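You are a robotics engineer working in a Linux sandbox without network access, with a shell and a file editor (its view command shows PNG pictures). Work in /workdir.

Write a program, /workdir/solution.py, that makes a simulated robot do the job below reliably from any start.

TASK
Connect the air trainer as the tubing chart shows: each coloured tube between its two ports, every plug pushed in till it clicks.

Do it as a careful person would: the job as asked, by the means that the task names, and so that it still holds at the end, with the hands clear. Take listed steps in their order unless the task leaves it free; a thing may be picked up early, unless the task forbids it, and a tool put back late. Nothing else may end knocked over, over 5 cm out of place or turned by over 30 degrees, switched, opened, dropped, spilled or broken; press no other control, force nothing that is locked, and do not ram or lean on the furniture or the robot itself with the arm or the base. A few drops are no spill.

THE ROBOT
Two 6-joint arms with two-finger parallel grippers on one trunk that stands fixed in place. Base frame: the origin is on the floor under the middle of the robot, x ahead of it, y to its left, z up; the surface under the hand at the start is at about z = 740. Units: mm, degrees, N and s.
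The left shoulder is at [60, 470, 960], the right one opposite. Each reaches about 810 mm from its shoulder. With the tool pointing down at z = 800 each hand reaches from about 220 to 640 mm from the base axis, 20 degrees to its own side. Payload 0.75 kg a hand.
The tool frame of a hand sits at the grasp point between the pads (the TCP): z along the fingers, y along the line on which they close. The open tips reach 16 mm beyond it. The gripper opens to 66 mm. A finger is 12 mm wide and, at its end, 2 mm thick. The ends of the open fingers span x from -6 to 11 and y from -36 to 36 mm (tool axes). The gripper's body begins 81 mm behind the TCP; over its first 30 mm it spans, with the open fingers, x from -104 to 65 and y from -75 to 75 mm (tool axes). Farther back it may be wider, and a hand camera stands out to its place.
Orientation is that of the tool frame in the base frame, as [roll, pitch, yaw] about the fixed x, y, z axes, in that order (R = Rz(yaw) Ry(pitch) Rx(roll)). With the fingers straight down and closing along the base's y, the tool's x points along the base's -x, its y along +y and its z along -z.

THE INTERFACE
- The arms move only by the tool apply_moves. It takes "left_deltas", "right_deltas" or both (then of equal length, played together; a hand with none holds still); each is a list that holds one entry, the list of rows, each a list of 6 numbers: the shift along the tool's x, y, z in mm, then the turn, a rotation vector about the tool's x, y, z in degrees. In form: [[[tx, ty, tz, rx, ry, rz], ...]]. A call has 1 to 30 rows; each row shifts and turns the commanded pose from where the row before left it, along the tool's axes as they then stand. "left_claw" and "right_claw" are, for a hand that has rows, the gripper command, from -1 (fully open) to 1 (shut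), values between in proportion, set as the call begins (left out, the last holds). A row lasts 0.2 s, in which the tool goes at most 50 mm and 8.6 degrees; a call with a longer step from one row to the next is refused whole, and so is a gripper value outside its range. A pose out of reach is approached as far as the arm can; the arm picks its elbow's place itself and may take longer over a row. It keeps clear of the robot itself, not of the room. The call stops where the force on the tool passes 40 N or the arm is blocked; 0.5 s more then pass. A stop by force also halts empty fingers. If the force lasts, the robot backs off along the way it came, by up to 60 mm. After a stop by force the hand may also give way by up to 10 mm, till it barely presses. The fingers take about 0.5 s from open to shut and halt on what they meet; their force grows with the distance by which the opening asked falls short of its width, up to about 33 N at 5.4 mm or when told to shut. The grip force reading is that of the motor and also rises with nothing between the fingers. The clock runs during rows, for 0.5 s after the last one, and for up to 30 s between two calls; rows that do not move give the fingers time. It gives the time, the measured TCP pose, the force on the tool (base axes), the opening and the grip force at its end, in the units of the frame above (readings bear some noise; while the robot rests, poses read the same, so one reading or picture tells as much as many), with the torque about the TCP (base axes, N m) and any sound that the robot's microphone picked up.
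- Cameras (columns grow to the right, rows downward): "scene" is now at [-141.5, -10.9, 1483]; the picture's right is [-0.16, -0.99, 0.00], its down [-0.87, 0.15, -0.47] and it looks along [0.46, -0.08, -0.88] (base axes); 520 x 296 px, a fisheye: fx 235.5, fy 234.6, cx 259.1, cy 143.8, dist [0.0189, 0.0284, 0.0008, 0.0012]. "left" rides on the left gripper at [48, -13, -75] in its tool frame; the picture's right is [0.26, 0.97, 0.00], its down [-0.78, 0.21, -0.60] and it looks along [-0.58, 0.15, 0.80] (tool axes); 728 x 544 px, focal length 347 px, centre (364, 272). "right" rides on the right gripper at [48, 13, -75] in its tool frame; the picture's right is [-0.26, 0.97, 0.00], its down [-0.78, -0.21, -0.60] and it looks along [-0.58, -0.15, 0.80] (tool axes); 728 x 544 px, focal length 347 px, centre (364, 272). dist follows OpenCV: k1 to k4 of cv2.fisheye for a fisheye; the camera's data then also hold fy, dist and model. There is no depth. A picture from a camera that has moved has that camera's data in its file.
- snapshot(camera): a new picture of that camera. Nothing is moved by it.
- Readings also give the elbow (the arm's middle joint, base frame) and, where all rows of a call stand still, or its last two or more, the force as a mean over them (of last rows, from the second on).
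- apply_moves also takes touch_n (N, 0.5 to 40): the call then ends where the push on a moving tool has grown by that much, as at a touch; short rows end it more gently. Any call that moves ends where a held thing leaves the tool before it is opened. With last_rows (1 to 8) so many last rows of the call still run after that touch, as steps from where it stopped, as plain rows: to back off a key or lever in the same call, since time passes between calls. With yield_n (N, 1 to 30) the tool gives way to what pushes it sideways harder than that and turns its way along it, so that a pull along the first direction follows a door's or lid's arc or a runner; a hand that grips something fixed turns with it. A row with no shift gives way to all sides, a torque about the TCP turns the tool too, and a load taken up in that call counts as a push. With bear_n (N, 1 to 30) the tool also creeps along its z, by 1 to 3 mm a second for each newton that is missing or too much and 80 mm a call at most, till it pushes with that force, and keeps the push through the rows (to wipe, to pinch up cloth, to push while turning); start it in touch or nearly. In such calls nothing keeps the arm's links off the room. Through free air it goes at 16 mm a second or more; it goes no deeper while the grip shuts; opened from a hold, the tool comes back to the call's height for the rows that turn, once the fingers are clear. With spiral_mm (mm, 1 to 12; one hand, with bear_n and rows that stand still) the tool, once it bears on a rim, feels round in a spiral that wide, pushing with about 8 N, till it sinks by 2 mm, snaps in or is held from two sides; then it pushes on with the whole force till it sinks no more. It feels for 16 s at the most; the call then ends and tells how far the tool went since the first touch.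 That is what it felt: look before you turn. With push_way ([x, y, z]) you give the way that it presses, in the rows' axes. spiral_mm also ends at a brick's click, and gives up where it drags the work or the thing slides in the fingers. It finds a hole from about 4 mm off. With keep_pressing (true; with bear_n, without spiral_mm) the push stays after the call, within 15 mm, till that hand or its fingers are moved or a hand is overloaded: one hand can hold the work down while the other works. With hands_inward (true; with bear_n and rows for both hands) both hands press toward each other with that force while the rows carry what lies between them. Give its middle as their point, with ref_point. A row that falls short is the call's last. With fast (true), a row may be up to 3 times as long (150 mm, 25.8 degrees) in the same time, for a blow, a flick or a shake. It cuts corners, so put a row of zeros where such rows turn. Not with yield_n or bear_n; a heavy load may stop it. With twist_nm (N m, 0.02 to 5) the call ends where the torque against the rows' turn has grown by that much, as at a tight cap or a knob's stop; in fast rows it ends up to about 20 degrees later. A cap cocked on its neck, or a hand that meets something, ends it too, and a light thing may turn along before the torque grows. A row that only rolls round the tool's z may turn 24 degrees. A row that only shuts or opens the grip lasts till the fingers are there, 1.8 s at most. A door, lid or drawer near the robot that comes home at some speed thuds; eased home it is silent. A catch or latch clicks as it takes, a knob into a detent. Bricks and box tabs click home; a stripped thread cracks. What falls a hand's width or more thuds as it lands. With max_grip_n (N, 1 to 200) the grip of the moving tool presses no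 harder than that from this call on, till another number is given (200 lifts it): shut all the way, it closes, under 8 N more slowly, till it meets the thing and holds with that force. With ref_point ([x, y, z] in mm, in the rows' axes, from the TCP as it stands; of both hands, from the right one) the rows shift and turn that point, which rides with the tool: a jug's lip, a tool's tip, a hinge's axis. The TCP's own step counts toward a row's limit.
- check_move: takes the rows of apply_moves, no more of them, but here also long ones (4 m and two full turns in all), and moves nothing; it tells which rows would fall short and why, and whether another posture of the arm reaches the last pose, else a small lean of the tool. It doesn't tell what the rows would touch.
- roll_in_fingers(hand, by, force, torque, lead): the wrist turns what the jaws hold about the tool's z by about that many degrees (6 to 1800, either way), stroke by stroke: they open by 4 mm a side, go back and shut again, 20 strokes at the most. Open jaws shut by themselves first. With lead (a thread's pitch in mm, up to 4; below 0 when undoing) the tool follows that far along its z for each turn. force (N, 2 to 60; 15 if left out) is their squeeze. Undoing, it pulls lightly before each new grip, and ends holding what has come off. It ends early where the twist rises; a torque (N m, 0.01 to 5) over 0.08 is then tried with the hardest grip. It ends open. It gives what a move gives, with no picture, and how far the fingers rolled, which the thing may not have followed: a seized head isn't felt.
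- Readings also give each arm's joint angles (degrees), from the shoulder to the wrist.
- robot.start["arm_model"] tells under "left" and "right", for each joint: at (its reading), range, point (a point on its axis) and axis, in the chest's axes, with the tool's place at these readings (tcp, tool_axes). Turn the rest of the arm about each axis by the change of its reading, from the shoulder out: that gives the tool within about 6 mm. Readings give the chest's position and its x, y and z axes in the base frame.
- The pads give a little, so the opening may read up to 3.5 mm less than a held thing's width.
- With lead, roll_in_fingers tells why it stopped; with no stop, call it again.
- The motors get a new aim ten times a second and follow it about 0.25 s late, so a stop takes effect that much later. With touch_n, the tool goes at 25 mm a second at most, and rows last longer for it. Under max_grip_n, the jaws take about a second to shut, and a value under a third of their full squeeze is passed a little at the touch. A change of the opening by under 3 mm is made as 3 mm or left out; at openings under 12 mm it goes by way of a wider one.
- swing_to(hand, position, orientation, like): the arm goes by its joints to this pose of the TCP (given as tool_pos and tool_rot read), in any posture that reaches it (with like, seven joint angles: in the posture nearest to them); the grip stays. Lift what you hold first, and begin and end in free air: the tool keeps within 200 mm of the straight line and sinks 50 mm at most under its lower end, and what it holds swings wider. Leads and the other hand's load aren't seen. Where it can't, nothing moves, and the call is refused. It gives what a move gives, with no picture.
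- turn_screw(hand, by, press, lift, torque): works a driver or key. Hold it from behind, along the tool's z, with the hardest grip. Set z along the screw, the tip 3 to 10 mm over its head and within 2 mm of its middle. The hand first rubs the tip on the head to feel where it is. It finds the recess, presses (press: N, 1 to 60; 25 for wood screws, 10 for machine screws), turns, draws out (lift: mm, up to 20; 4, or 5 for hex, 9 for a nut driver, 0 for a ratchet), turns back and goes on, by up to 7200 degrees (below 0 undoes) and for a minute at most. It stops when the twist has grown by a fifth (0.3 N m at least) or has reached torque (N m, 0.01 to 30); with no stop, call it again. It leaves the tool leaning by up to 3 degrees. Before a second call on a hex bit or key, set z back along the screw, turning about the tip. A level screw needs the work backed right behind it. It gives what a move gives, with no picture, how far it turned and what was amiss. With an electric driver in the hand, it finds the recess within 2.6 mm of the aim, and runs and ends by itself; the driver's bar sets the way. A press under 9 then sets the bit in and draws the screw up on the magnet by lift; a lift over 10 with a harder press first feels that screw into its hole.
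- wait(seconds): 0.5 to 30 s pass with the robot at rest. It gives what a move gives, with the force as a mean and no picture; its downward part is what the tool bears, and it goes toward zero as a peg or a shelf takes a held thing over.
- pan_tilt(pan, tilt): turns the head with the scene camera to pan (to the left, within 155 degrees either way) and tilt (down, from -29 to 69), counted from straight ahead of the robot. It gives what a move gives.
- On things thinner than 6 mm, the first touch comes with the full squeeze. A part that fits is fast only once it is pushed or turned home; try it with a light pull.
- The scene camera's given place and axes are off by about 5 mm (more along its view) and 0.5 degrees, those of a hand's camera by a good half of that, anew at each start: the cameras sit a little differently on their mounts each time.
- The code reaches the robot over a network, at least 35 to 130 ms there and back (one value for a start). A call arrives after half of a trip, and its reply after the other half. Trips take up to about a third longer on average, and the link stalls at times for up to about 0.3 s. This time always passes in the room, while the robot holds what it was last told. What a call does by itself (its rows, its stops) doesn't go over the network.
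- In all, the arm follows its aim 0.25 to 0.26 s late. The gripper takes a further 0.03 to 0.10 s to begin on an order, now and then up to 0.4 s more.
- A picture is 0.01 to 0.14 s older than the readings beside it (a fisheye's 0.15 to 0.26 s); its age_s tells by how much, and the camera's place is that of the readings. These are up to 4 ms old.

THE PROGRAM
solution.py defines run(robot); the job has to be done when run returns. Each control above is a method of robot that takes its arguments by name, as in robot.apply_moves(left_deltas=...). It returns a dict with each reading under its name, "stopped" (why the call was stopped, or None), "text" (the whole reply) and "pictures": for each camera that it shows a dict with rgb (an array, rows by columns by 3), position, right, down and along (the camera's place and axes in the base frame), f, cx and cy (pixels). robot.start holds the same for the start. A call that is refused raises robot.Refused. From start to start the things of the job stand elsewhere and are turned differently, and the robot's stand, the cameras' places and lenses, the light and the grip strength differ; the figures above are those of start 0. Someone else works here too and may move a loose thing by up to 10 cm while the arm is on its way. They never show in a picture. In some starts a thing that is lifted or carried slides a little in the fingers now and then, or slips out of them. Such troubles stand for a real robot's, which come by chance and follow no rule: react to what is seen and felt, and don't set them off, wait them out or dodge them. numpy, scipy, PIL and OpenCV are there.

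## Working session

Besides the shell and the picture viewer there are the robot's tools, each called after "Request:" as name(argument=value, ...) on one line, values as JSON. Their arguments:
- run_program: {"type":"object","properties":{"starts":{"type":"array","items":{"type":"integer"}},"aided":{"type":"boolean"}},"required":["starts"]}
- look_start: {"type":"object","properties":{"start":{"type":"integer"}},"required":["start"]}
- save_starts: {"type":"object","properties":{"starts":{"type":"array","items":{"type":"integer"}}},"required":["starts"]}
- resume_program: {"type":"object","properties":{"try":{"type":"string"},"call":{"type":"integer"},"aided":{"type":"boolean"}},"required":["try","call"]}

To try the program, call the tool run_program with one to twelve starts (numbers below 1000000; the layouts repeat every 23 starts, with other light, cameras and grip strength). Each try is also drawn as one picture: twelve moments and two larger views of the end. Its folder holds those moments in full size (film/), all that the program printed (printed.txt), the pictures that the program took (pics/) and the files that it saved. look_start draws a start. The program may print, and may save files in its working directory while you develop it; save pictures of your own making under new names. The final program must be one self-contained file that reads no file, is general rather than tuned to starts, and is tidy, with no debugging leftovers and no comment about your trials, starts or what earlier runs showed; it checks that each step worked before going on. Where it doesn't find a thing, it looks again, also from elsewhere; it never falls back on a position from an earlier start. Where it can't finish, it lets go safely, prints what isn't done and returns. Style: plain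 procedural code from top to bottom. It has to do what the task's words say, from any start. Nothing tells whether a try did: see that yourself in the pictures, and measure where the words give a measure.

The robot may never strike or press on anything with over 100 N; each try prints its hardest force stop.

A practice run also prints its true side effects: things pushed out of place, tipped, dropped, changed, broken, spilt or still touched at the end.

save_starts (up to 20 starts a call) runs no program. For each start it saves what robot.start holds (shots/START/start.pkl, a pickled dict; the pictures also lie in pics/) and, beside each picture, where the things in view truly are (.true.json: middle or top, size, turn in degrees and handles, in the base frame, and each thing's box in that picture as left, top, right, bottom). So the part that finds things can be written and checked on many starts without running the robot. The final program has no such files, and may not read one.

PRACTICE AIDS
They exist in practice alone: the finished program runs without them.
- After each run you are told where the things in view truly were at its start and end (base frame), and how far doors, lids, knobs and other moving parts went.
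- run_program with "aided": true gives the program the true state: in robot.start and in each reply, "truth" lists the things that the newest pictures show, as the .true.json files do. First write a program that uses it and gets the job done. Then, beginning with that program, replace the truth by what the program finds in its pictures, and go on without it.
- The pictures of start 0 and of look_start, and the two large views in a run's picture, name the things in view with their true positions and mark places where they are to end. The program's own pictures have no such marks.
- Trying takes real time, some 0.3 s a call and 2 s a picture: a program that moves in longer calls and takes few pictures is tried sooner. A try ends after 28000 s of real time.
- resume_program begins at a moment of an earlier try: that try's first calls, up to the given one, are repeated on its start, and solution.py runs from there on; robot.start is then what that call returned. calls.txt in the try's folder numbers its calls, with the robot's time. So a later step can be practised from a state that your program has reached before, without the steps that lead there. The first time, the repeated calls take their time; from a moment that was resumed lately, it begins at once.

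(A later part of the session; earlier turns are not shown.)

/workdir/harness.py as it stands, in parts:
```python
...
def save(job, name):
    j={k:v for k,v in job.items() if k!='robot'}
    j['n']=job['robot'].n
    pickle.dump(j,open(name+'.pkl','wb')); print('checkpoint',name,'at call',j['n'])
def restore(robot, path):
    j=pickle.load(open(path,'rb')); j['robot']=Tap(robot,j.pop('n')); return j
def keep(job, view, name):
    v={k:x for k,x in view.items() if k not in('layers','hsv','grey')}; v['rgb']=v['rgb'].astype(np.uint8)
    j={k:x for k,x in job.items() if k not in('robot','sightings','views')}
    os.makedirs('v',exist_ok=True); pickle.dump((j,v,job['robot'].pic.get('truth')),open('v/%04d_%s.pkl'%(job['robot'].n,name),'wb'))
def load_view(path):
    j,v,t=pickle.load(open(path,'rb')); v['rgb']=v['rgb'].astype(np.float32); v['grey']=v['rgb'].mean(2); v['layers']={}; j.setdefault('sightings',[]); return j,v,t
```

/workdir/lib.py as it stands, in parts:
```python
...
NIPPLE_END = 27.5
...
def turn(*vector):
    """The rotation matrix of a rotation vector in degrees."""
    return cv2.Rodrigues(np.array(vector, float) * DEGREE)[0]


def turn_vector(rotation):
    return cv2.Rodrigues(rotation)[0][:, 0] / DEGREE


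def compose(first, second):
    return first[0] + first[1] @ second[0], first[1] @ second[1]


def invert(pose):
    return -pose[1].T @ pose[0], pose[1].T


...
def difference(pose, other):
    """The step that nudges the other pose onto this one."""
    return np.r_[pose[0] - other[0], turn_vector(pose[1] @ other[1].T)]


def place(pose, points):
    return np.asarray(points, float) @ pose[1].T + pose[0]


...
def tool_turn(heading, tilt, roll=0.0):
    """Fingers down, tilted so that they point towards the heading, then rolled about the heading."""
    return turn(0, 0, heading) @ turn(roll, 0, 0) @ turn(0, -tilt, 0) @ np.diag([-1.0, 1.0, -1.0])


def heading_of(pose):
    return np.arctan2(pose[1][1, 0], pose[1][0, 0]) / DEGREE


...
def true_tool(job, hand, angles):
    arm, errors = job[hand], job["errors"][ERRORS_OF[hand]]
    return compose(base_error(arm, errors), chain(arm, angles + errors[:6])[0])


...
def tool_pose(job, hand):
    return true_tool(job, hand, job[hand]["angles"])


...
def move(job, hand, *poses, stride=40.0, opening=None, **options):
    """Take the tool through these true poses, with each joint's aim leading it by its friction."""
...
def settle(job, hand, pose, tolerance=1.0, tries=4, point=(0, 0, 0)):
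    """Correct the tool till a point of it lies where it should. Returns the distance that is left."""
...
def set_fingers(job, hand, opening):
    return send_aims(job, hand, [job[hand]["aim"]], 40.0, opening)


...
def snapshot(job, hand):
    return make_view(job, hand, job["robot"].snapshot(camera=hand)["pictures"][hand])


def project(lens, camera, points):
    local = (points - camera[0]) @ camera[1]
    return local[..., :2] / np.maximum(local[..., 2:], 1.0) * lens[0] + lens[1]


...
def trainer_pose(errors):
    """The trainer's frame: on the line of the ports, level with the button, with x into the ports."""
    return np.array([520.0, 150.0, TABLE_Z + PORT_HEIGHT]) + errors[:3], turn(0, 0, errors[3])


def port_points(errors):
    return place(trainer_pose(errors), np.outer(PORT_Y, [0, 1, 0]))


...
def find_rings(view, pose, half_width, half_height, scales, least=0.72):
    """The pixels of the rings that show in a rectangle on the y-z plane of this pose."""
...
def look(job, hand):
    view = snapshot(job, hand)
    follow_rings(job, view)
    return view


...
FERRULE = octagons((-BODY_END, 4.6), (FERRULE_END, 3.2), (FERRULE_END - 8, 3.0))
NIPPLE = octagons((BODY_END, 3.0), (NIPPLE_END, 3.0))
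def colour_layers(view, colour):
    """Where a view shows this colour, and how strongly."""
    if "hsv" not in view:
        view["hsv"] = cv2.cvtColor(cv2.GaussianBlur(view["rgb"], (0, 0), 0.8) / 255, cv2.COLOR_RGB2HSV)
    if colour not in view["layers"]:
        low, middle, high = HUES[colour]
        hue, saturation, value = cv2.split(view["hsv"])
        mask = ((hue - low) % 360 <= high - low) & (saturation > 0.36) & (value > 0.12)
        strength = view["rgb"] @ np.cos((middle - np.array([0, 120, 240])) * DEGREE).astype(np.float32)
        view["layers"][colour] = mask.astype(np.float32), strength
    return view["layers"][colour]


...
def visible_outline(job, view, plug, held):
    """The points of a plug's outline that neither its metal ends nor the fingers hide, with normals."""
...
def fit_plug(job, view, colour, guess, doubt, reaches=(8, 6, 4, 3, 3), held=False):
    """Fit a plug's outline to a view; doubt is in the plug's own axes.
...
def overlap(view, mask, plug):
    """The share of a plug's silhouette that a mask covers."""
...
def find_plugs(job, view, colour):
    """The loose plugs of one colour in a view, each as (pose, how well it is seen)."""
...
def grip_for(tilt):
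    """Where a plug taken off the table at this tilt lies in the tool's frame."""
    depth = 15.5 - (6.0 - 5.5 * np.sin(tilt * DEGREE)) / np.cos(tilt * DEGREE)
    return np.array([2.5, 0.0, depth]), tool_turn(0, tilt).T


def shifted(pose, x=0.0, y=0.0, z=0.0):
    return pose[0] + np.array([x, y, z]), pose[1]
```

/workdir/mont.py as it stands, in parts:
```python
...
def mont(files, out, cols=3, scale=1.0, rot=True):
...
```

```bash
cd /workdir; cat solution.py harness.py mont.py build.sh dev.py
```

```text
import sys
sys.path.insert(0, '/workdir')
from lib import *
from harness import *
def show(job, v, c, name):
    keep(job, v, name)
    print(name, job['robot'].n, [(t['centre'], t['yaw']+90, t['tilt']) for t in job['robot'].pic['truth'] if t['name']==c+' tube plug'])
def run(robot):
    job = new_job(Tap(robot))
    get_bearings(job)
    print('trainer', trainer_pose(job['errors'])[0], job['errors'][3])
    save(job, 'cal')
    h, c, tilt = 'left', 'green', 22
    move(job, h, (np.array([440.0, 160, 880.0]), tool_turn(0, 0)), opening=0)
    v = look(job, h)
    plug = min(find_plugs(job, v, c), key=lambda p: p[0][0][1])[0]
    for up in (60, 25):
        tool = compose((plug[0], turn(0,0,heading_of(plug))), invert(grip_for(tilt)))
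        move(job, h, shifted(tool, z=up), opening=34)
        print('settle', settle(job, h, shifted(tool, z=up)))
        v = look(job, h); show(job, v, c, 'above')
        plug = min(find_plugs(job, v, c), key=lambda p: np.linalg.norm(p[0][0]-plug[0]))[0]
        print('plug', plug[0], turn_vector(plug[1]))
    tool = compose((plug[0], turn(0,0,heading_of(plug))), invert(grip_for(tilt)))
    move(job, h, shifted(tool, z=3), stride=10)
    for i in range(3):
        print('miss', difference(tool_pose(job,h), tool), job[h]['force']); move(job, h, tool)
    print('miss', difference(tool_pose(job,h), tool), job[h]['force'])
    v = look(job, h); show(job, v, c, 'down')
    r = set_fingers(job, h, 0); print('grip', r[h+'_grip_width'], r[h+'_gripper_force'])
    v = look(job, h); show(job, v, c, 'shut')
    r = move(job, h, shifted(tool, z=35), stride=15); print('grip', r[h+'_grip_width'], r[h+'_gripper_force'])
    v = look(job, h); show(job, v, c, 'lifted')
    tr = trainer_pose(job['errors']); port = port_points(job['errors'])[2]
    for back in (40, 20, 10):
        tool = compose((port-tr[1][:,0]*(NIPPLE_END+back), tr[1]), invert(grip_for(tilt)))
        move(job, h, tool, stride=20)
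        print('settle', settle(job, h, tool))
        v = look(job, h); show(job, v, c, 'front'); print(v['rings'].keys())
        if back==40: save(job, 'front')
    robot.snapshot(camera='scene')
import pickle, time, os, numpy as np
np.set_printoptions(precision=1, suppress=True, linewidth=200)
class Tap:
    """Counts the calls and keeps the replies, for looking at a try afterwards."""
    def __init__(s, robot, n=0):
        s.robot=robot; s.start=robot.start; s.Refused=robot.Refused; s.n=n; s.log=[]; s.truth={}; s.last=robot.start; s.t0=time.time()
    def __getattr__(s, name):
        f=getattr(s.robot,name)
        def call(**kw):
            r=f(**kw); s.n+=1
            s.log.append((s.n,name,kw,{k:v for k,v in r.items() if k!='pictures'}))
            if name=='snapshot': s.pic=r
            else: s.last=r
            extra=[k for k in r if not (k.startswith(('left','right','chest','head')) or k in('stopped','text','time','truth','pictures','taken'))]
            if r.get('stopped') or extra: print('  [call %d %s]'%(s.n,name), r.get('stopped'), {k:r[k] for k in extra})
            return r
        return call
def save(job, name):
    j={k:v for k,v in job.items() if k!='robot'}
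    j['n']=job['robot'].n
    pickle.dump(j,open(name+'.pkl','wb')); print('checkpoint',name,'at call',j['n'])
def restore(robot, path):
    j=pickle.load(open(path,'rb')); j['robot']=Tap(robot,j.pop('n')); return j
def keep(job, view, name):
    v={k:x for k,x in view.items() if k not in('layers','hsv','grey')}; v['rgb']=v['rgb'].astype(np.uint8)
    j={k:x for k,x in job.items() if k not in('robot','sightings','views')}
    os.makedirs('v',exist_ok=True); pickle.dump((j,v,job['robot'].pic.get('truth')),open('v/%04d_%s.pkl'%(job['robot'].n,name),'wb'))
def load_view(path):
    j,v,t=pickle.load(open(path,'rb')); v['rgb']=v['rgb'].astype(np.float32); v['grey']=v['rgb'].mean(2); v['layers']={}; j.setdefault('sightings',[]); return j,v,t
import cv2, sys, numpy as np
def mont(files, out, cols=3, scale=1.0, rot=True):
    ims=[]
    for f in files:
        im=cv2.imread(f) if isinstance(f,str) else f
        if rot and im.shape[:2]==(544,728): im=cv2.rotate(im,cv2.ROTATE_180)
        if scale!=1: im=cv2.resize(im,None,fx=scale,fy=scale,interpolation=cv2.INTER_AREA if scale<1 else cv2.INTER_CUBIC)
        im=im.copy()
        if isinstance(f,str): cv2.putText(im,f.split('/')[-1][:-4],(5,20),0,0.6,(0,255,255),2)
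        ims.append(im)
    H=max(i.shape[0] for i in ims); W=max(i.shape[1] for i in ims)
    ims=[cv2.copyMakeBorder(i,0,H-i.shape[0],0,W-i.shape[1],0) for i in ims]
    while len(ims)%cols: ims.append(ims[0]*0)
    cv2.imwrite(out,np.vstack([np.hstack(ims[r:r+cols]) for r in range(0,len(ims),cols)]))
if __name__=='__main__':
    mont(sys.argv[4:],sys.argv[1],int(sys.argv[2]),float(sys.argv[3]))
#!/bin/bash
cd /workdir; cat src/[a-z]_*.py > lib.py
import cv2, json, numpy as np, pickle
from scipy.spatial.transform import Rotation as Rot
def load(f):
    d=json.load(open(f[:-4]+'.json'))
    d['rgb']=cv2.imread(f)[:,:,::-1].copy()
    return d
def cam(d):
    R=np.array([d['right'],d['down'],d['along']],float).T
    u,s,vt=np.linalg.svd(R)
    return np.array(d['position'],float), u@vt
F=346.8; C0=np.array([364.,272.])
def proj(c,P):
    q=(np.asarray(P,float)-c[0])@c[1]
    return q[...,:2]/q[...,2:3]*F+C0
def rect(rgb,c,x,y0,y1,z0,z1,res):
    Y,Z=np.meshgrid(np.arange(y0,y1,-res),np.arange(z0,z1,-res))
    P=np.stack([Y*0+x,Y,Z],-1)
    uv=proj(c,P).astype(np.float32)
    uv[((P-c[0])@c[1])[...,2]<1]=-1
    return cv2.remap(rgb,uv[...,0],uv[...,1],cv2.INTER_CUBIC)
from scipy import ndimage as ndi
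from scipy.optimize import least_squares, minimize
def ring_tpl(res, s=1.0, blur=0.45):
    n=int(8.0*s/res); k=4
    g=(np.arange(-(n*k+k//2),n*k+k//2)+0.5)*res/k
    r=np.hypot(*np.meshgrid(g,g))/s
    t=(abs(r-4.1)<0.45).astype(np.float32)
    t=cv2.resize(cv2.GaussianBlur(t,(0,0),blur/res*k),(2*n+1,2*n+1),interpolation=cv2.INTER_AREA)
    r=np.hypot(*np.meshgrid(*[np.arange(-n,n+1)*res]*2))/s
    m=(r<7.2).astype(np.float32)
    t=(t-(t*m).sum()/m.sum())*m
    return t/np.sqrt((t*t).sum()), m
def ncc(g,t,m,eps=2.0):
    n=m.sum()
    a=cv2.filter2D(g,-1,t); s=cv2.filter2D(g,-1,m); s2=cv2.filter2D(g*g,-1,m)
    return a/np.sqrt(np.maximum(s2-s*s/n,0)+n*eps**2), s/n
def rings(rgb,c,x,ymid,span=330):
    res=0.5
    y0=ymid+span
    im=rect(rgb,c,x,y0,ymid-span,830,720,res)
    g=im.astype(np.float32).mean(2)
    best=np.max([ncc(g,*ring_tpl(res,s))[0] for s in (0.88,1.0,1.12)],0)
    pk=(best==ndi.maximum_filter(best,15))&(best>0.55)
    out=[]
    for i,j in zip(*np.nonzero(pk)):
        P=np.array([x,y0-j*res,830-i*res])
        out.append((P,proj(c,P),best[i,j]))
    return out
def refine_ring(g,c,P):
    a=np.linspace(0,2*np.pi,48,endpoint=False)
    circ=np.stack([a*0,np.cos(a),np.sin(a)],1)
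    def samp(Q):
        uv=proj(c,Q); return ndi.map_coordinates(g,[uv[:,1],uv[:,0]],order=3,prefilter=False,mode='nearest').mean()
    def f(v):
        Q=P+[0,v[0],v[1]]
        return -(samp(Q+circ*v[2])-0.5*samp(Q+circ*(v[2]+1.3))-0.5*samp(Q+circ*(v[2]-1.3)))
    r=minimize(f,[0,0,4.1],method='Nelder-Mead',options=dict(xatol=0.005,fatol=0.01,initial_simplex=np.array([0,0,4.1])+np.vstack([np.zeros(3),np.eye(3)*0.3])))
    return P+[0,r.x[0],r.x[1]], r.x[2], -r.fun
HUES=dict(red=2,orange=22,yellow=46,green=138,blue=218)
HW=dict(red=(-14,11),orange=(12,35),yellow=(36,62),green=(115,160),blue=(205,235))
def chroma(rgb,col):
    f=cv2.GaussianBlur(rgb.astype(np.float32)/255,(0,0),0.8)
    hsv=cv2.cvtColor(f,cv2.COLOR_RGB2HSV)
    h=(hsv[...,0]+30)%360-30
    m=(h>=HW[col][0])&(h<=HW[col][1])&(hsv[...,1]>0.36)&(hsv[...,2]>0.12)
    a=np.radians(HUES[col]); 
    w=np.cos(a-np.radians([0,120,240]))
    return m,(rgb.astype(np.float32)@w.astype(np.float32))
def plug_pts(sh):
    A,Lb,ch,off=sh
    a=np.radians(22.5+45*np.arange(8)); k=1/np.cos(np.radians(22.5))
    return np.vstack([np.stack([a*0+off+x,r*k*np.cos(a),r*k*np.sin(a)],1) for x,r in ((-Lb/2,A/2-ch),(-Lb/2+ch,A/2),(Lb/2-ch,A/2),(Lb/2,A/2-ch))])
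def outline(uv,step=3.0):
    h=cv2.convexHull(uv.astype(np.float32),returnPoints=False)[:,0]
    I,J,T,N=[],[],[],[]
    mid=uv.mean(0)
    for i,j in zip(h,np.roll(h,-1)):
        d=uv[j]-uv[i]; L=np.hypot(*d)
        if L<1.5: continue
        n=np.array([d[1],-d[0]])/L; n*=np.sign(n@(uv[i]-mid))
        k=max(1,int(L/step))
        for t in (np.arange(k)+0.5)/k: I.append(i);J.append(j);T.append(t);N.append(n)
    return np.array(I),np.array(J),np.array(T)[:,None],np.array(N)
def edges(m,ch,p,N,rng):
    s=np.arange(-rng-3,rng+3.01,0.5)
    q=(p[:,None]+N[:,None]*s[None,:,None]).astype(np.float32)
    v=cv2.remap(ch,q[...,0],q[...,1],cv2.INTER_LINEAR,borderValue=np.nan)
    mm=cv2.remap(m.astype(np.float32),q[...,0],q[...,1],cv2.INTER_LINEAR)
    out=np.full(len(p),np.nan)
    for i in range(len(p)):
        if np.isnan(v[i]).any(): continue
        cr=np.nonzero((mm[i,6:-7]>=0.5)&(mm[i,7:-6]<0.5))[0]+6
        if not len(cr): continue
        k=cr[np.argmin(abs(s[cr]))]
        hi,lo=v[i,max(k-7,0):k-3].mean(),v[i,k+4:k+7].mean()
        if hi-lo<12: continue
        seg=np.clip((v[i,k-5:k+6]-lo)/(hi-lo),-0.2,1.2)
        out[i]=s[k-5]-0.25+0.5*seg.sum()
    return out
JI=[0,1,3,4,5,6]
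def tool(r,h): return np.array(r[h+'_tool_pos']), Rot.from_euler('xyz',r[h+'_tool_rot'],degrees=True).as_matrix()
def rv(v): return cv2.Rodrigues(np.radians(np.asarray(v,float)))[0]
def vr(R): return np.degrees(cv2.Rodrigues(R)[0][:,0])
def fk(M,q):
    R=np.eye(3); t=np.array([0,0,960.]); A=[];Pt=[]
    for k,j in enumerate(JI):
        a=np.array(M['axis'][j]); a/=np.linalg.norm(a); p=np.array(M['point'][j])
        A.append(R@a); Pt.append(R@p+t)
        Rj=rv(a*(q[k]-M['at'][j])); t=t+R@(p-Rj@p); R=R@Rj
    p=R@M['tcp']+t; A=np.array(A); Pt=np.array(Pt)
    u,s,vt=np.linalg.svd(np.array(M['tool_axes']).T)
    return p,R@u@vt,np.vstack([np.cross(A,p-Pt).T*np.pi/180,A.T]),A,Pt
def ik(M,p,R,q):
    q=np.array(q,float)
    for i in range(8):
        p0,R0,J=fk(M,q)[:3]
        q=q+np.linalg.solve(J,np.r_[p-p0,vr(R@R0.T)])
    return q
```

```bash
cd /workdir; cat runs/010_start0/printed.txt; cat > tmp/v1.py <<'E'
import sys; sys.path.insert(0,'/workdir')
from lib import *; from harness import *; from mont import mont
import glob
fs=sorted(glob.glob(sys.argv[1]))
ims=[]
for f in fs:
    j,v,t=load_view(f); im=v['rgb'].astype(np.uint8)[:,:,::-1].copy(); ims.append(im)
mont(ims,'tmp/m.png',int(sys.argv[2]),float(sys.argv[3]))
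E
python3 tmp/v1.py 'runs/010_start0/v/00[45]*.pkl' 3 0.7
```

```text
trainer [519.1  60.3 779.9] -0.17456963940712986
checkpoint cal at call 36
settle 0.8545915110051625
above 42 [([474.0, 191.0, 747.0], -13.0, 90), ([459.0, 124.0, 747.0], -12.0, 90)]
plug [456.8 122.4 747.1] [  0.6  -0.3 -12.5]
settle 0.921456802212151
above 46 [([474.0, 191.0, 747.0], -13.0, 90), ([459.0, 124.0, 747.0], -12.0, 90)]
plug [470.6 188.5 747.8] [ -0.3   1.6 -11.1]
miss [-0.6 -7.   6.8 -0.9 -0.4 -1. ] [ 2.6 -4.7 -0.8]
miss [-0.2 -5.6  6.6 -0.7 -0.5 -0.5] [-0.6 -1.3  6.6]
miss [-0.9 -2.5  1.4 -0.3  0.  -0.2] [-2.6 -0.5  8.8]
miss [-1.2 -1.7 -1.1 -0.   0.2 -0.4] [-1.  -1.6  9. ]
down 51 [([478.0, 224.0, 747.0], 3.0, 90), ([459.0, 124.0, 747.0], -12.0, 90)]
grip 0.0 25.9
shut 53 [([478.0, 224.0, 747.0], 3.0, 90), ([459.0, 124.0, 747.0], -12.0, 90)]
grip 0.0 25.5
lifted 55 [([478.0, 224.0, 747.0], 3.0, 90), ([459.0, 124.0, 747.0], -12.0, 90)]
settle 1.4876511358982356
front 61 [([478.0, 224.0, 747.0], 3.0, 90), ([459.0, 124.0, 747.0], -12.0, 90)]
dict_keys([])
checkpoint front at call 61
settle 0.9766101348243846
front 65 [([478.0, 224.0, 747.0], 3.0, 90), ([459.0, 124.0, 747.0], -12.0, 90)]
dict_keys([])
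settle 0.9021384684891104
front 68 [([478.0, 224.0, 747.0], 3.0, 90), ([459.0, 124.0, 747.0], -12.0, 90)]
dict_keys([])
```

View /workdir/tmp/m.png

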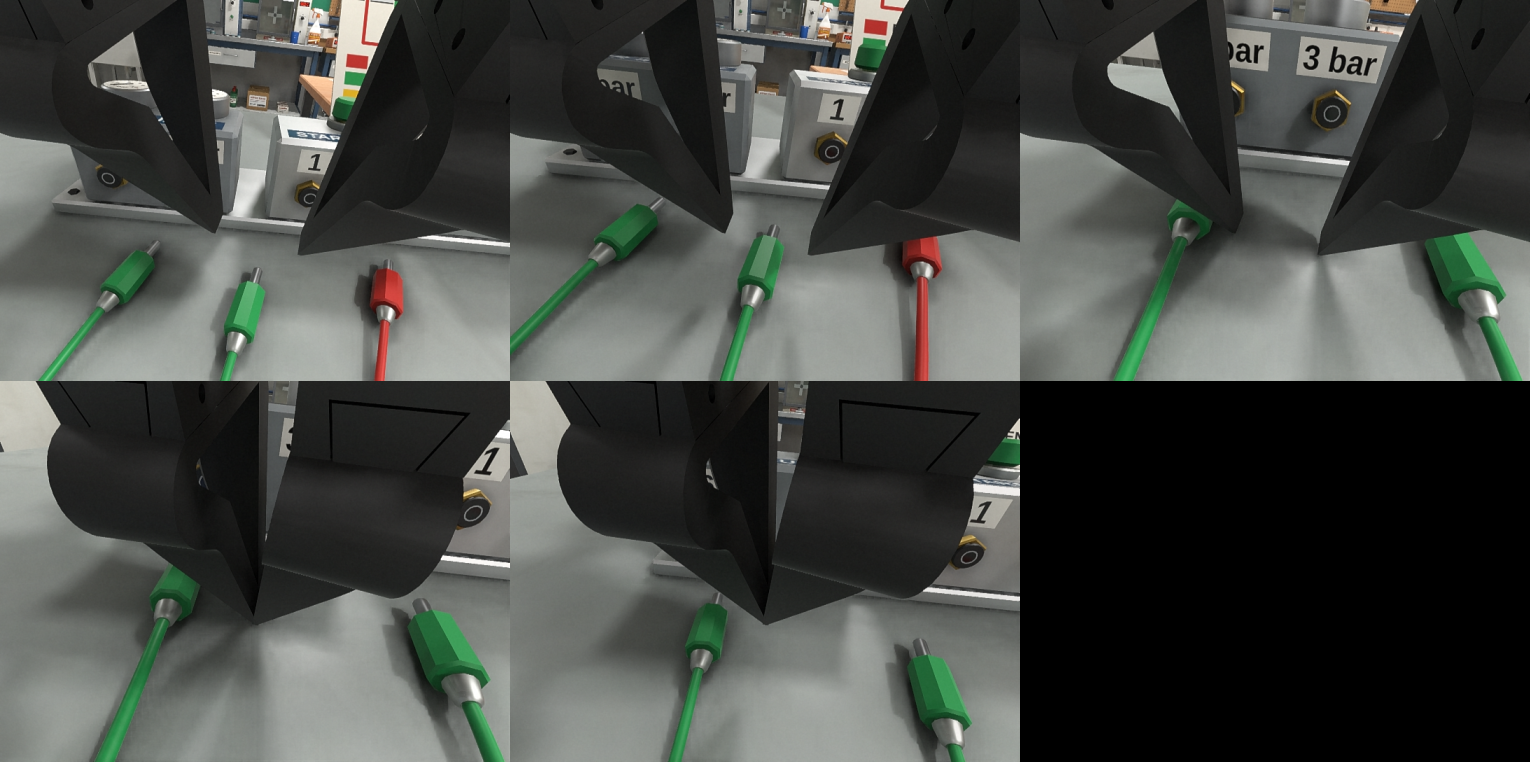

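View /workdir/start0/pics/000_scene.png

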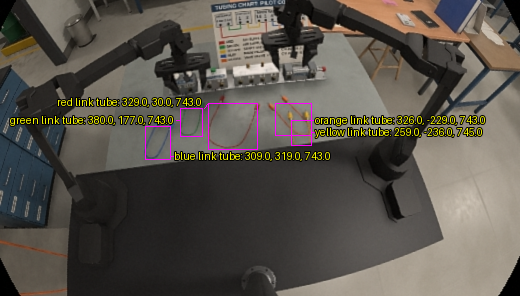

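```bash
cd /workdir; cat > tmp/d1.py <<'E'
import sys; sys.path.insert(0,'/workdir')
from lib import *; from harness import *
j,v,t=load_view('runs/010_start0/v/0046_above.pkl')
c='green'
print([(p[0],turn_vector(p[1]),q) for p,q in find_plugs(j,v,c)])
g=(np.array([456.8,122.4,747.1]),turn(0,0,-12.5))
p,m,vis=fit_plug(j,v,c,g,(6,6,3,5,6,20)); print(p[0],turn_vector(p[1]),m,vis, overlap(v,colour_layers(v,c)[0],p))
mask=colour_layers(v,c)[0]
cv2.imwrite('tmp/m.png',np.hstack([v['rgb'][::-1,::-1,::-1].astype(np.uint8), np.dstack([mask[::-1,::-1]*255]*3).astype(np.uint8)]))
px=project(v['lens'],v['camera'],g[0]).astype(int)
print(v['hsv'][px[1]-20:px[1]+20:4,px[0]-15:px[0]+15:3,1]*100)
E
python3 tmp/d1.py
```

```text
[(array([470.6, 188.5, 747.8]), array([ -0.3,   1.6, -11.1]), np.float64(1.0968749597668648))]
[456.7 122.4 747. ] [  0.1  -1.  -12.7] 0.8928571428571429 0.865979381443299 0.59111995
[[67.8 66.8 65.8 64.3 55.8 52.  52.9 57.  61.5 69.8]
 [67.2 66.7 64.5 64.1 47.4 36.1 39.7 49.1 56.  59.5]
 [66.2 65.1 63.1 61.1 37.  34.1 34.6 35.3 35.4 36.4]
 [64.8 63.1 62.  51.8 33.3 33.9 33.9 34.9 35.5 37.2]
 [63.3 62.3 61.5 38.5 32.7 33.3 33.3 34.4 35.7 36.5]
 [62.3 61.9 56.7 32.3 32.1 33.  33.8 34.9 35.2 36.9]
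 [61.  61.3 44.5 31.6 32.5 32.5 33.6 34.7 36.1 37.5]
 [61.9 59.5 33.1 31.1 31.9 32.9 34.  34.6 35.3 42.9]
 [60.9 49.4 30.6 32.  32.6 32.8 33.2 34.3 35.7 59.6]
 [61.  35.4 30.4 31.3 32.2 32.4 33.7 34.4 42.  61.9]]
```

View /workdir/tmp/m.png

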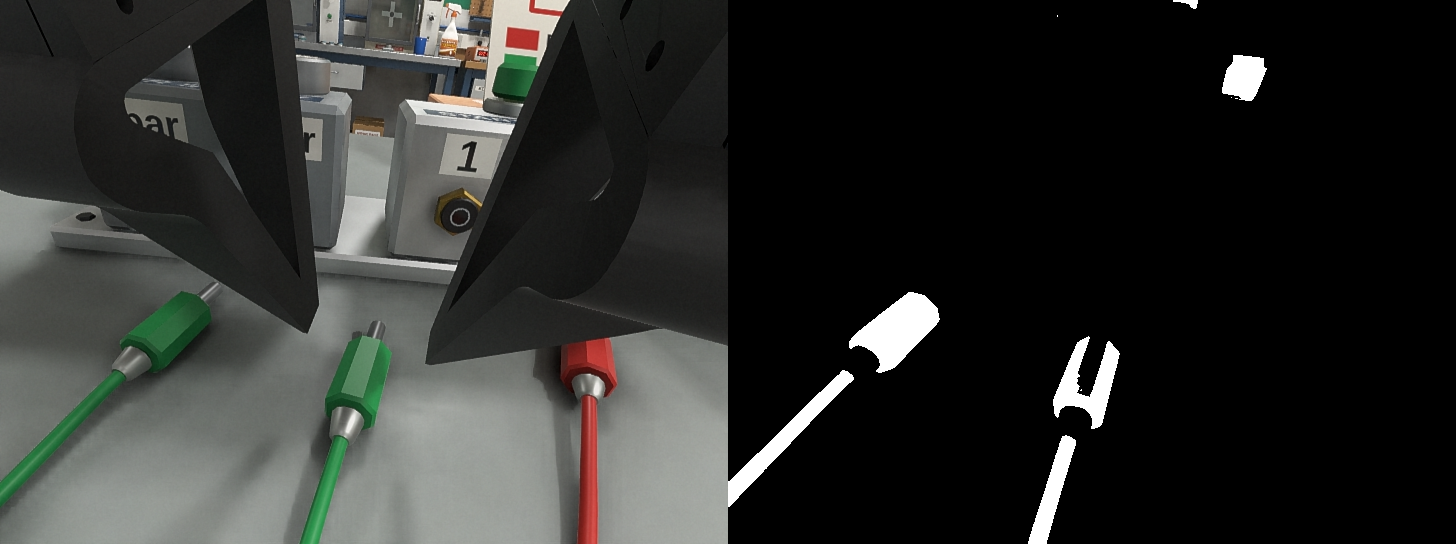

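```bash
cd /workdir; python3 - <<'E'
s=open('src/d_see.py').read()
s=s.replace('''        mask = ((hue - low) % 360 <= high - low) & (saturation > 0.36) & (value > 0.12)
''','''        tinted = ((hue - low) % 360 <= high - low) & (value > 0.12)
        mask = tinted & (saturation > 0.36)
        between = cv2.morphologyEx(mask.astype(np.uint8), cv2.MORPH_CLOSE, np.ones((21, 21), np.uint8))
        mask |= tinted & (between > 0) & (saturation * value > 0.12)
''')
open('src/d_see.py','w').write(s)
E
./build.sh; python3 tmp/d1.py | head -2
cat > solution.py <<'E'
import sys
sys.path.insert(0, '/workdir')
from lib import *
from harness import *
def show(job, v, c, name):
    keep(job, v, name)
    print(name, job['robot'].n, [(t['centre'], t['yaw']+90, t['tilt']) for t in job['robot'].pic['truth'] if t['name']==c+' tube plug'])
def run(robot):
    job = restore(robot, '/workdir/runs/010_start0/cal.pkl')
    h, c, tilt = 'left', 'green', 22
    move(job, h, (np.array([440.0, 160, 880.0]), tool_turn(0, 0)), opening=0)
    v = look(job, h)
    plug = min(find_plugs(job, v, c), key=lambda p: p[0][0][1])[0]
    for up in (30,):
        tool = compose((plug[0], turn(0,0,heading_of(plug))), invert(grip_for(tilt)))
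        move(job, h, shifted(tool, z=up), opening=34)
        print('settle', settle(job, h, shifted(tool, z=up)))
        v = look(job, h); show(job, v, c, 'above')
        plug = min(find_plugs(job, v, c), key=lambda p: np.linalg.norm(p[0][0]-plug[0]))[0]
        print('plug', plug[0], turn_vector(plug[1]))
    tool = compose((plug[0], turn(0,0,heading_of(plug))), invert(grip_for(tilt)))
    move(job, h, shifted(tool, z=3), stride=10)
    for i in range(3):
        print('miss', difference(tool_pose(job,h), tool), job[h]['force']); move(job, h, tool)
    print('miss', difference(tool_pose(job,h), tool), job[h]['force'])
    v = look(job, h); show(job, v, c, 'down')
    r = set_fingers(job, h, 0); print('grip', r[h+'_grip_width'], r[h+'_gripper_force'])
    v = look(job, h); show(job, v, c, 'shut')
    r = move(job, h, shifted(tool, z=35), stride=15); print('grip', r[h+'_grip_width'], r[h+'_gripper_force'])
    v = look(job, h); show(job, v, c, 'lifted')
    tr = trainer_pose(job['errors']); port = port_points(job['errors'])[2]
    for back in (40, 20, 10):
        tool = compose((port-tr[1][:,0]*(NIPPLE_END+back), tr[1]), invert(grip_for(tilt)))
        move(job, h, tool, stride=20)
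        print('settle', settle(job, h, tool))
        v = look(job, h); show(job, v, c, 'front'); print(v['rings'].keys())
        save(job, 'front%d'%back)
    robot.snapshot(camera='scene')
E
```

```text
[(array([456.7, 122.4, 746.9]), array([ -0. ,  -1.1, -12.7]), np.float64(1.0453607863986616)), (array([470.6, 188.5, 747.8]), array([ -0.3,   1.6, -11.1]), np.float64(1.0968749597668648))]
[456.7 122.4 747. ] [  0.1  -1.  -12.7] 0.9285714285714286 0.865979381443299 0.8104705
```

Request:
resume_program(try="010_start0", call=36, aided=true)

```text
start 0: the program ran to its end; ended at 59 s after 28 calls; force stops 0; side effects: green link b is still touched; picture: runs/011_start0/film.png
truly, at the start (base frame, mm): red link tube middle [329.0, 30.0, 743.0]; red tube plug middle [478.0, 41.0, 747.0], turned -116.0 degrees; red tube plug middle [412.0, -94.0, 747.0], turned -116.0 degrees; green link tube middle [380.0, 177.0, 743.0]; green tube plug middle [474.0, 191.0, 747.0], turned -103.0 degrees; green tube plug middle [459.0, 124.0, 747.0], turned -102.0 degrees; yellow link tube middle [259.0, -236.0, 745.0]; yellow tube plug middle [351.0, -213.0, 748.0], turned -97.0 degrees; yellow tube plug middle [344.0, -279.0, 748.0], turned -96.0 degrees; blue link tube middle [309.0, 319.0, 743.0]; blue tube plug middle [409.0, 313.0, 747.0], turned -113.0 degrees; blue tube plug middle [382.0, 251.0, 747.0], turned -113.0 degrees; orange link tube middle [326.0, -229.0, 743.0]; orange tube plug middle [405.0, -149.0, 747.0], turned -62.0 degrees; orange tube plug middle [436.0, -209.0, 747.0], turned -62.0 degrees; start valve button middle [567.0, 63.0, 830.0], slid to -0.0 (shut 0.0, open 5.0)
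truly, at the end (base frame, mm): red link tube middle [329.0, 30.0, 743.0]; red tube plug middle [478.0, 41.0, 747.0], turned -116.0 degrees; green link tube middle [394.0, 127.0, 754.0]; green tube plug middle [475.0, 188.0, 747.0], turned -77.0 degrees; green tube plug middle [485.0, 87.0, 780.0], turned -90.0 degrees; yellow link tube middle [259.0, -236.0, 745.0]; blue link tube middle [309.0, 319.0, 743.0]; orange link tube middle [326.0, -229.0, 743.0]; orange tube plug middle [405.0, -149.0, 747.0], turned -62.0 degrees; orange tube plug middle [436.0, -209.0, 747.0], turned -62.0 degrees; start valve button middle [567.0, 63.0, 830.0], slid to -0.0 (shut 0.0, open 5.0); tubing chart middle [745.0, -167.0, 873.0], turned -89.0 degrees
truly, parts that move: start valve button slides from 0 (shut) to 5 (open) mm: -0 at the start, -0 to -0 on the way, -0 at the end
settle 0.6979126869431984
above 43 [([474.0, 191.0, 747.0], -13.0, 90), ([459.0, 124.0, 747.0], -12.0, 90)]
plug [456.9 122.5 747. ] [ -0.2  -1.  -12.6]
miss [ 0.8  0.   3.7 -0.1 -0.1 -0. ] [ 1.8 -0.4  2.3]
miss [-0.7  0.8 -0.3  0.2  0.3  0. ] [-4.   3.5  2.6]
miss [ 0.1 -1.   0.2 -0.  -0.1 -0.2] [-0.2  1.1  2.9]
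miss [-0.6 -0.6 -0.2 -0.   0.1  0. ] [ 1.4 -2.2 -1. ]
down 48 [([474.0, 191.0, 747.0], -13.0, 90), ([459.0, 124.0, 747.0], -12.0, 90)]
grip 13.9 32.6
shut 50 [([474.0, 191.0, 747.0], -13.0, 90), ([459.0, 124.0, 747.0], -12.0, 90)]
grip 13.9 33.1
lifted 52 [([474.0, 191.0, 748.0], -13.0, 90), ([458.0, 126.0, 777.0], -13.0, 90)]
settle 0.9022284944592743
front 54 [([474.0, 189.0, 748.0], 7.0, 90), ([455.0, 87.0, 781.0], 0.0, 90)]
dict_keys([])
checkpoint front40 at call 54
settle 0.7319593649664039
front 57 [([474.0, 188.0, 748.0], 10.0, 90), ([475.0, 87.0, 780.0], -1.0, 90)]
dict_keys([])
checkpoint front20 at call 57
settle 1.2072963170954334
front 63 [([475.0, 188.0, 747.0], 13.0, 90), ([485.0, 87.0, 780.0], 0.0, 90)]
dict_keys([])
checkpoint front10 at call 63
```

```bash
cd /workdir; python3 tmp/v1.py 'runs/011_start0/v/*.pkl' 3 0.7
```

```text
(no output)
```

View /workdir/tmp/m.png

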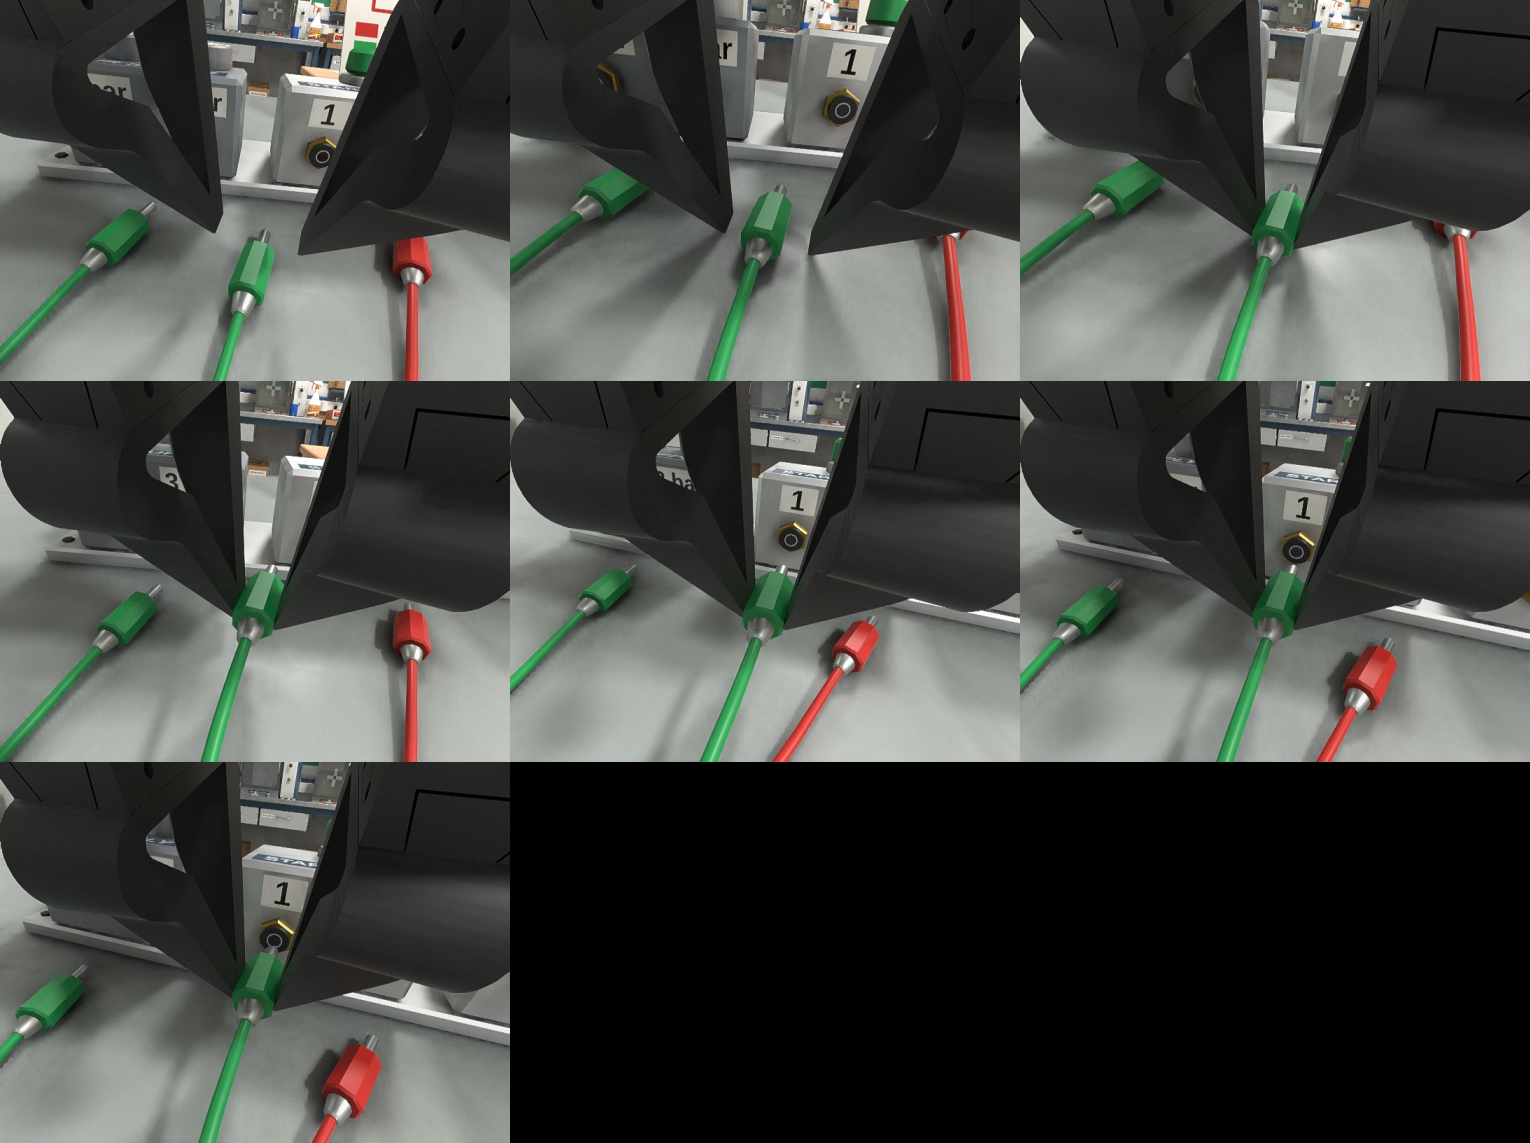

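```bash
cd /workdir; cat > tmp/d1.py <<'E'
import sys; sys.path.insert(0,'/workdir')
from lib import *; from harness import *
import glob
ims=[]
for f in sorted(glob.glob('runs/011_start0/v/*.pkl'))[2:]:
    j,v,t=load_view(f)
    tr=trainer_pose(j['errors']); pt=port_points(j['errors'])[2]
    px=find_rings(v,(pt,tr[1]),22,22,(1.0,),0.4)
    print(f, px, project(v['lens'],v['camera'],pt), [len(find_rings(v,(pt,tr[1]),22,22,(1.0,),l)) for l in (.5,.6,.65,.7,.75,.8)])
    tool=true_tool(j,'left',v['angles'])
    cam=compose(tool,j['left']['mount']); v2=dict(v,camera=cam)
    g=compose(tool,grip_for(22))
    p,m,vis=fit_plug(j,v2,'green',g,(4,0.5,3,3,8,1.5),held=True)
    d=compose(invert(g),p); print('  inhand',d[0],turn_vector(d[1]),m,vis, 'tip', place(p,(NIPPLE_END,0,0)))
    im=cv2.resize(v['rgb'][:,:,::-1].astype(np.uint8),None,fx=4,fy=4,interpolation=cv2.INTER_CUBIC)
    pts,n,_=visible_outline(j,v2,p,True)
    for q in project(v['lens'],cam,place(p,pts)): cv2.circle(im,tuple(int(x) for x in q*4+1.5),1,(255,0,255),-1)
    for S in (NIPPLE,FERRULE):
        for q in project(v['lens'],cam,place(p,S)): cv2.circle(im,tuple(int(x) for x in q*4+1.5),1,(0,0,255),-1)
    ims.append(im[4*150:4*350,4*290:4*410][::-1,::-1])
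cv2.imwrite('tmp/m.png',np.hstack(ims[2:]))
E
python3 tmp/d1.py
```

```text
runs/011_start0/v/0050_shut.pkl [] [249.7 386.3] [0, 0, 0, 0, 0, 0]
  inhand [ 0.4 -0.1  1.9] [-0.3  1.9 -0. ] 0.8166666666666667 0.5769230769230769 tip [482.4 116.3 747.4]
runs/011_start0/v/0052_lifted.pkl [] [264.4 319.1] [0, 0, 0, 0, 0, 0]
  inhand [ 0.3 -0.1  2.2] [0.3 2.5 0. ] 0.8360655737704918 0.5809523809523809 tip [481.1 118.4 776.7]
runs/011_start0/v/0054_front.pkl [[326.1 315.9]] [325.5 315.5] [1, 1, 1, 1, 0, 0]
  inhand [ 0.6 -0.   1.7] [0.1 2.1 0. ] 0.9833333333333333 0.5769230769230769 tip [479.1  84.1 780.8]
runs/011_start0/v/0057_front.pkl [[329.  271.7]
 [332.8 298.8]] [332.6 299.4] [1, 1, 1, 1, 0, 0]
  inhand [0.7 0.  1.6] [0.3 1.6 0. ] 0.9833333333333333 0.5769230769230769 tip [498.3  83.9 779.9]
runs/011_start0/v/0063_front.pkl [[335.7 287.7]] [334.7 287.8] [1, 0, 0, 0, 0, 0]
  inhand [0.7 0.  1.7] [0.4 1.5 0. ] 0.9833333333333333 0.5769230769230769 tip [508.8  84.6 779.6]
```

View /workdir/tmp/m.png

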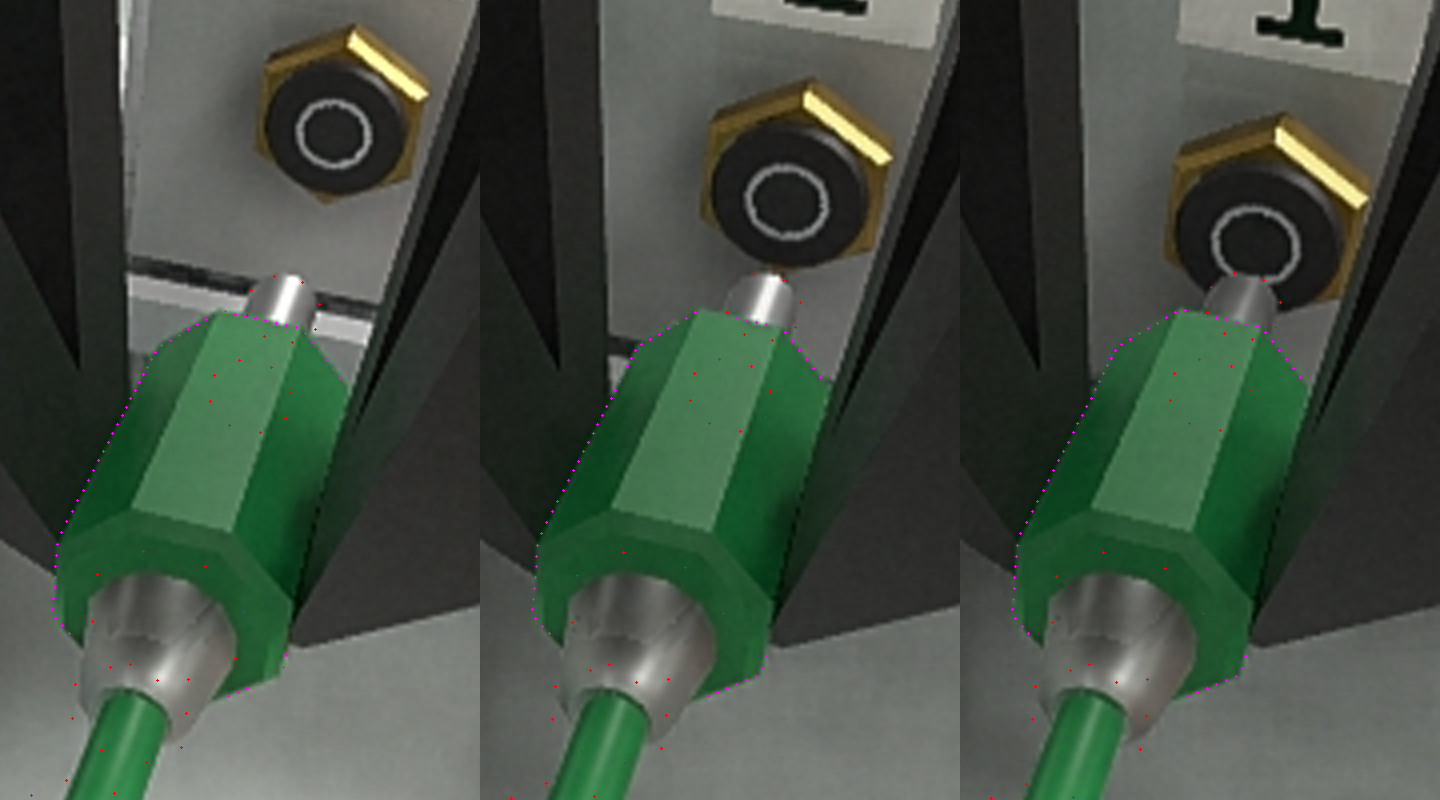

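```bash
cd /workdir; cat > solution.py <<'E'
import sys
sys.path.insert(0, '/workdir')
from lib import *
from harness import *
def show(job, v, c, name):
    keep(job, v, name)
    print(name, job['robot'].n, [(t['centre'], t['yaw']+90, t['tilt']) for t in job['robot'].pic['truth'] if t['name']==c+' tube plug'])
def run(robot):
    job = restore(robot, '/workdir/runs/011_start0/front10.pkl')
    h, c, tilt = 'left', 'green', 22
    t0 = tool_pose(job, h)
    for x in (4,8,12,16,20,24,28,32,36,40,45,50):
        r = move(job, h, shifted(t0, x=x, y=0.5), stride=4)
        print(x, 'moved', difference(tool_pose(job,h), t0), 'F', job[h]['force'], r[h+'_grip_width'])
        if x in (12,20,28,36,50):
            v = snapshot(job, h); show(job, v, c, 'push')
        if 'click' in r['text'].lower() or r['stopped']: print(r['text'])
E
```

```text
(no output)
```

Request:
resume_program(try="011_start0", call=63, aided=true)

```text
start 0: the program ran to its end; ended at 73 s after 17 calls; force stops 1, the hardest at 40 N; side effects: green link b is still touched; picture: runs/012_start0/film.png
truly, at the start (base frame, mm): red link tube middle [329.0, 30.0, 743.0]; red tube plug middle [478.0, 41.0, 747.0], turned -116.0 degrees; red tube plug middle [412.0, -94.0, 747.0], turned -116.0 degrees; green link tube middle [380.0, 177.0, 743.0]; green tube plug middle [474.0, 191.0, 747.0], turned -103.0 degrees; green tube plug middle [459.0, 124.0, 747.0], turned -102.0 degrees; yellow link tube middle [259.0, -236.0, 745.0]; yellow tube plug middle [351.0, -213.0, 748.0], turned -97.0 degrees; yellow tube plug middle [344.0, -279.0, 748.0], turned -96.0 degrees; blue link tube middle [309.0, 319.0, 743.0]; blue tube plug middle [409.0, 313.0, 747.0], turned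 -113.0 degrees; blue tube plug middle [382.0, 251.0, 747.0], turned -113.0 degrees; orange link tube middle [326.0, -229.0, 743.0]; orange tube plug middle [405.0, -149.0, 747.0], turned -62.0 degrees; orange tube plug middle [436.0, -209.0, 747.0], turned -62.0 degrees; start valve button middle [567.0, 63.0, 830.0], slid to -0.0 (shut 0.0, open 5.0)
truly, at the end (base frame, mm): red link tube middle [329.0, 30.0, 743.0]; red tube plug middle [478.0, 41.0, 747.0], turned -116.0 degrees; green link tube middle [407.0, 120.0, 744.0]; green tube plug middle [475.0, 188.0, 747.0], turned -75.0 degrees; green tube plug middle [503.0, 88.0, 765.0], turned -91.0 degrees; yellow link tube middle [259.0, -236.0, 745.0]; blue link tube middle [309.0, 319.0, 743.0]; orange link tube middle [326.0, -229.0, 743.0]; orange tube plug middle [405.0, -149.0, 747.0], turned -62.0 degrees; orange tube plug middle [436.0, -209.0, 747.0], turned -62.0 degrees; start valve button middle [567.0, 63.0, 830.0], slid to -0.0 (shut 0.0, open 5.0); tubing chart middle [745.0, -167.0, 873.0], turned -89.0 degrees
truly, parts that move: start valve button slides from 0 (shut) to 5 (open) mm: -0 at the start, -0 to -0 on the way, -0 at the end
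 -0.   0.2] F [-5.4  5.3  1.5] 13.9
12 moved [10.7 -0.5 -0.2  0.2  0.4  0.1] F [-6.1  5.4  2.4] 13.9
push 67 [([475.0, 188.0, 747.0], 14.0, 90), ([495.0, 87.0, 780.0], 0.0, 90)]
16 moved [10.9 -0.5 -0.2  0.5  0.5 -0.3] F [-13.9  12.    5.6] 13.9
20 moved [11.  -1.2 -2.3  0.5  0.8 -0.3] F [-18.9  13.9   8.5] 13.9
push 70 [([475.0, 188.0, 747.0], 14.0, 90), ([495.0, 86.0, 778.0], 1.0, 93)]
24 moved [12.1 -1.2 -7.9  1.2  1.6 -0.1] F [-20.7  13.8   4.2] 14.0
28 moved [13.  -1.6 -9.7  1.4  2.  -0.3] F [-26.9  18.    4.3] 14.0
push 73 [([475.0, 188.0, 747.0], 15.0, 90), ([496.0, 86.0, 773.0], 0.0, 107)]
32 moved [ 14.9  -1.6 -11.6   1.6   2.6  -0. ] F [-24.8  15.9   2.2] 14.1
36 moved [ 15.2  -1.3 -11.5   1.7   2.9  -0.3] F [-28.5  19.4  -2.5] 14.1
push 76 [([475.0, 188.0, 747.0], 15.0, 90), ([497.0, 87.0, 771.0], 0.0, 113)]
40 moved [ 20.   -0.4 -15.9   2.1   3.1  -0.4] F [-27.8  18.8  -2. ] 14.1
45 moved [ 22.   -0.2 -16.6   2.2   3.7  -0.1] F [-27.2  15.7  -5.6] 14.0
  [call 79 apply_moves] stopped in row 2 (left hand): the force on the tool passed its limit at 40 N (the readings are from after the stop); the commanded pose is now the measured one {'stops so far': '1, the hardest at 40 N', 'stopped in row 2 (left hand)': 'the force on the tool passed its limit at 40 N (the readings are from after the stop); the commanded pose is now the measured one'}
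50 moved [ 23.7   0.1 -17.8   2.4   3.8  -0.3] F [ 1.4 -1.6  1.6] 14.1
push 80 [([475.0, 188.0, 747.0], 15.0, 90), ([503.0, 88.0, 765.0], -1.0, 133)]
time: 72.5
left_tool_pos: [502.4, 85.0, 773.4]
left_tool_rot: [176.2, 19.1, 177.4]
left_force: [1.4, -1.6, 1.6]
left_torque: [-0.05, 0.02, 0.0]
left_grip_width: 14.1
left_gripper_force: 32.5
left_joint angles: [46.4, 53.2, 0.0, 62.6, -19.6, 54.5, 54.4]
left_elbow: [250.1, 269.9, 1092.0]
right_tool_pos: [401.2, -425.2, 1000.8]
right_tool_rot: [176.2, -0.5, 176.4]
right_force: [-1.4, -0.9, 0.5]
right_torque: [-0.01, -0.02, -0.01]
right_grip_width: 65.8
right_gripper_force: 0.1
right_joint angles: [5.2, -1.8, 0.0, 103.6, 3.9, 78.2, 8.0]
right_elbow: [109.9, -464.9, 1261.9]
left joints allow a turn about the tool's z of: [230.0, -120.0]
chest position: [0.0, 0.1, 960.0]
chest axes: [[1.0, -0.0001, 0.0001], [0.0001, 1.0, 0.0], [-0.0001, 0.0, 1.0]]
head pan, tilt: [-9.5, 62.1]
stops so far: 1, the hardest at 40 N
stopped in row 2 (left hand): the force on the tool passed its limit at 40 N (the readings are from after the stop); the commanded pose is now the measured one
```

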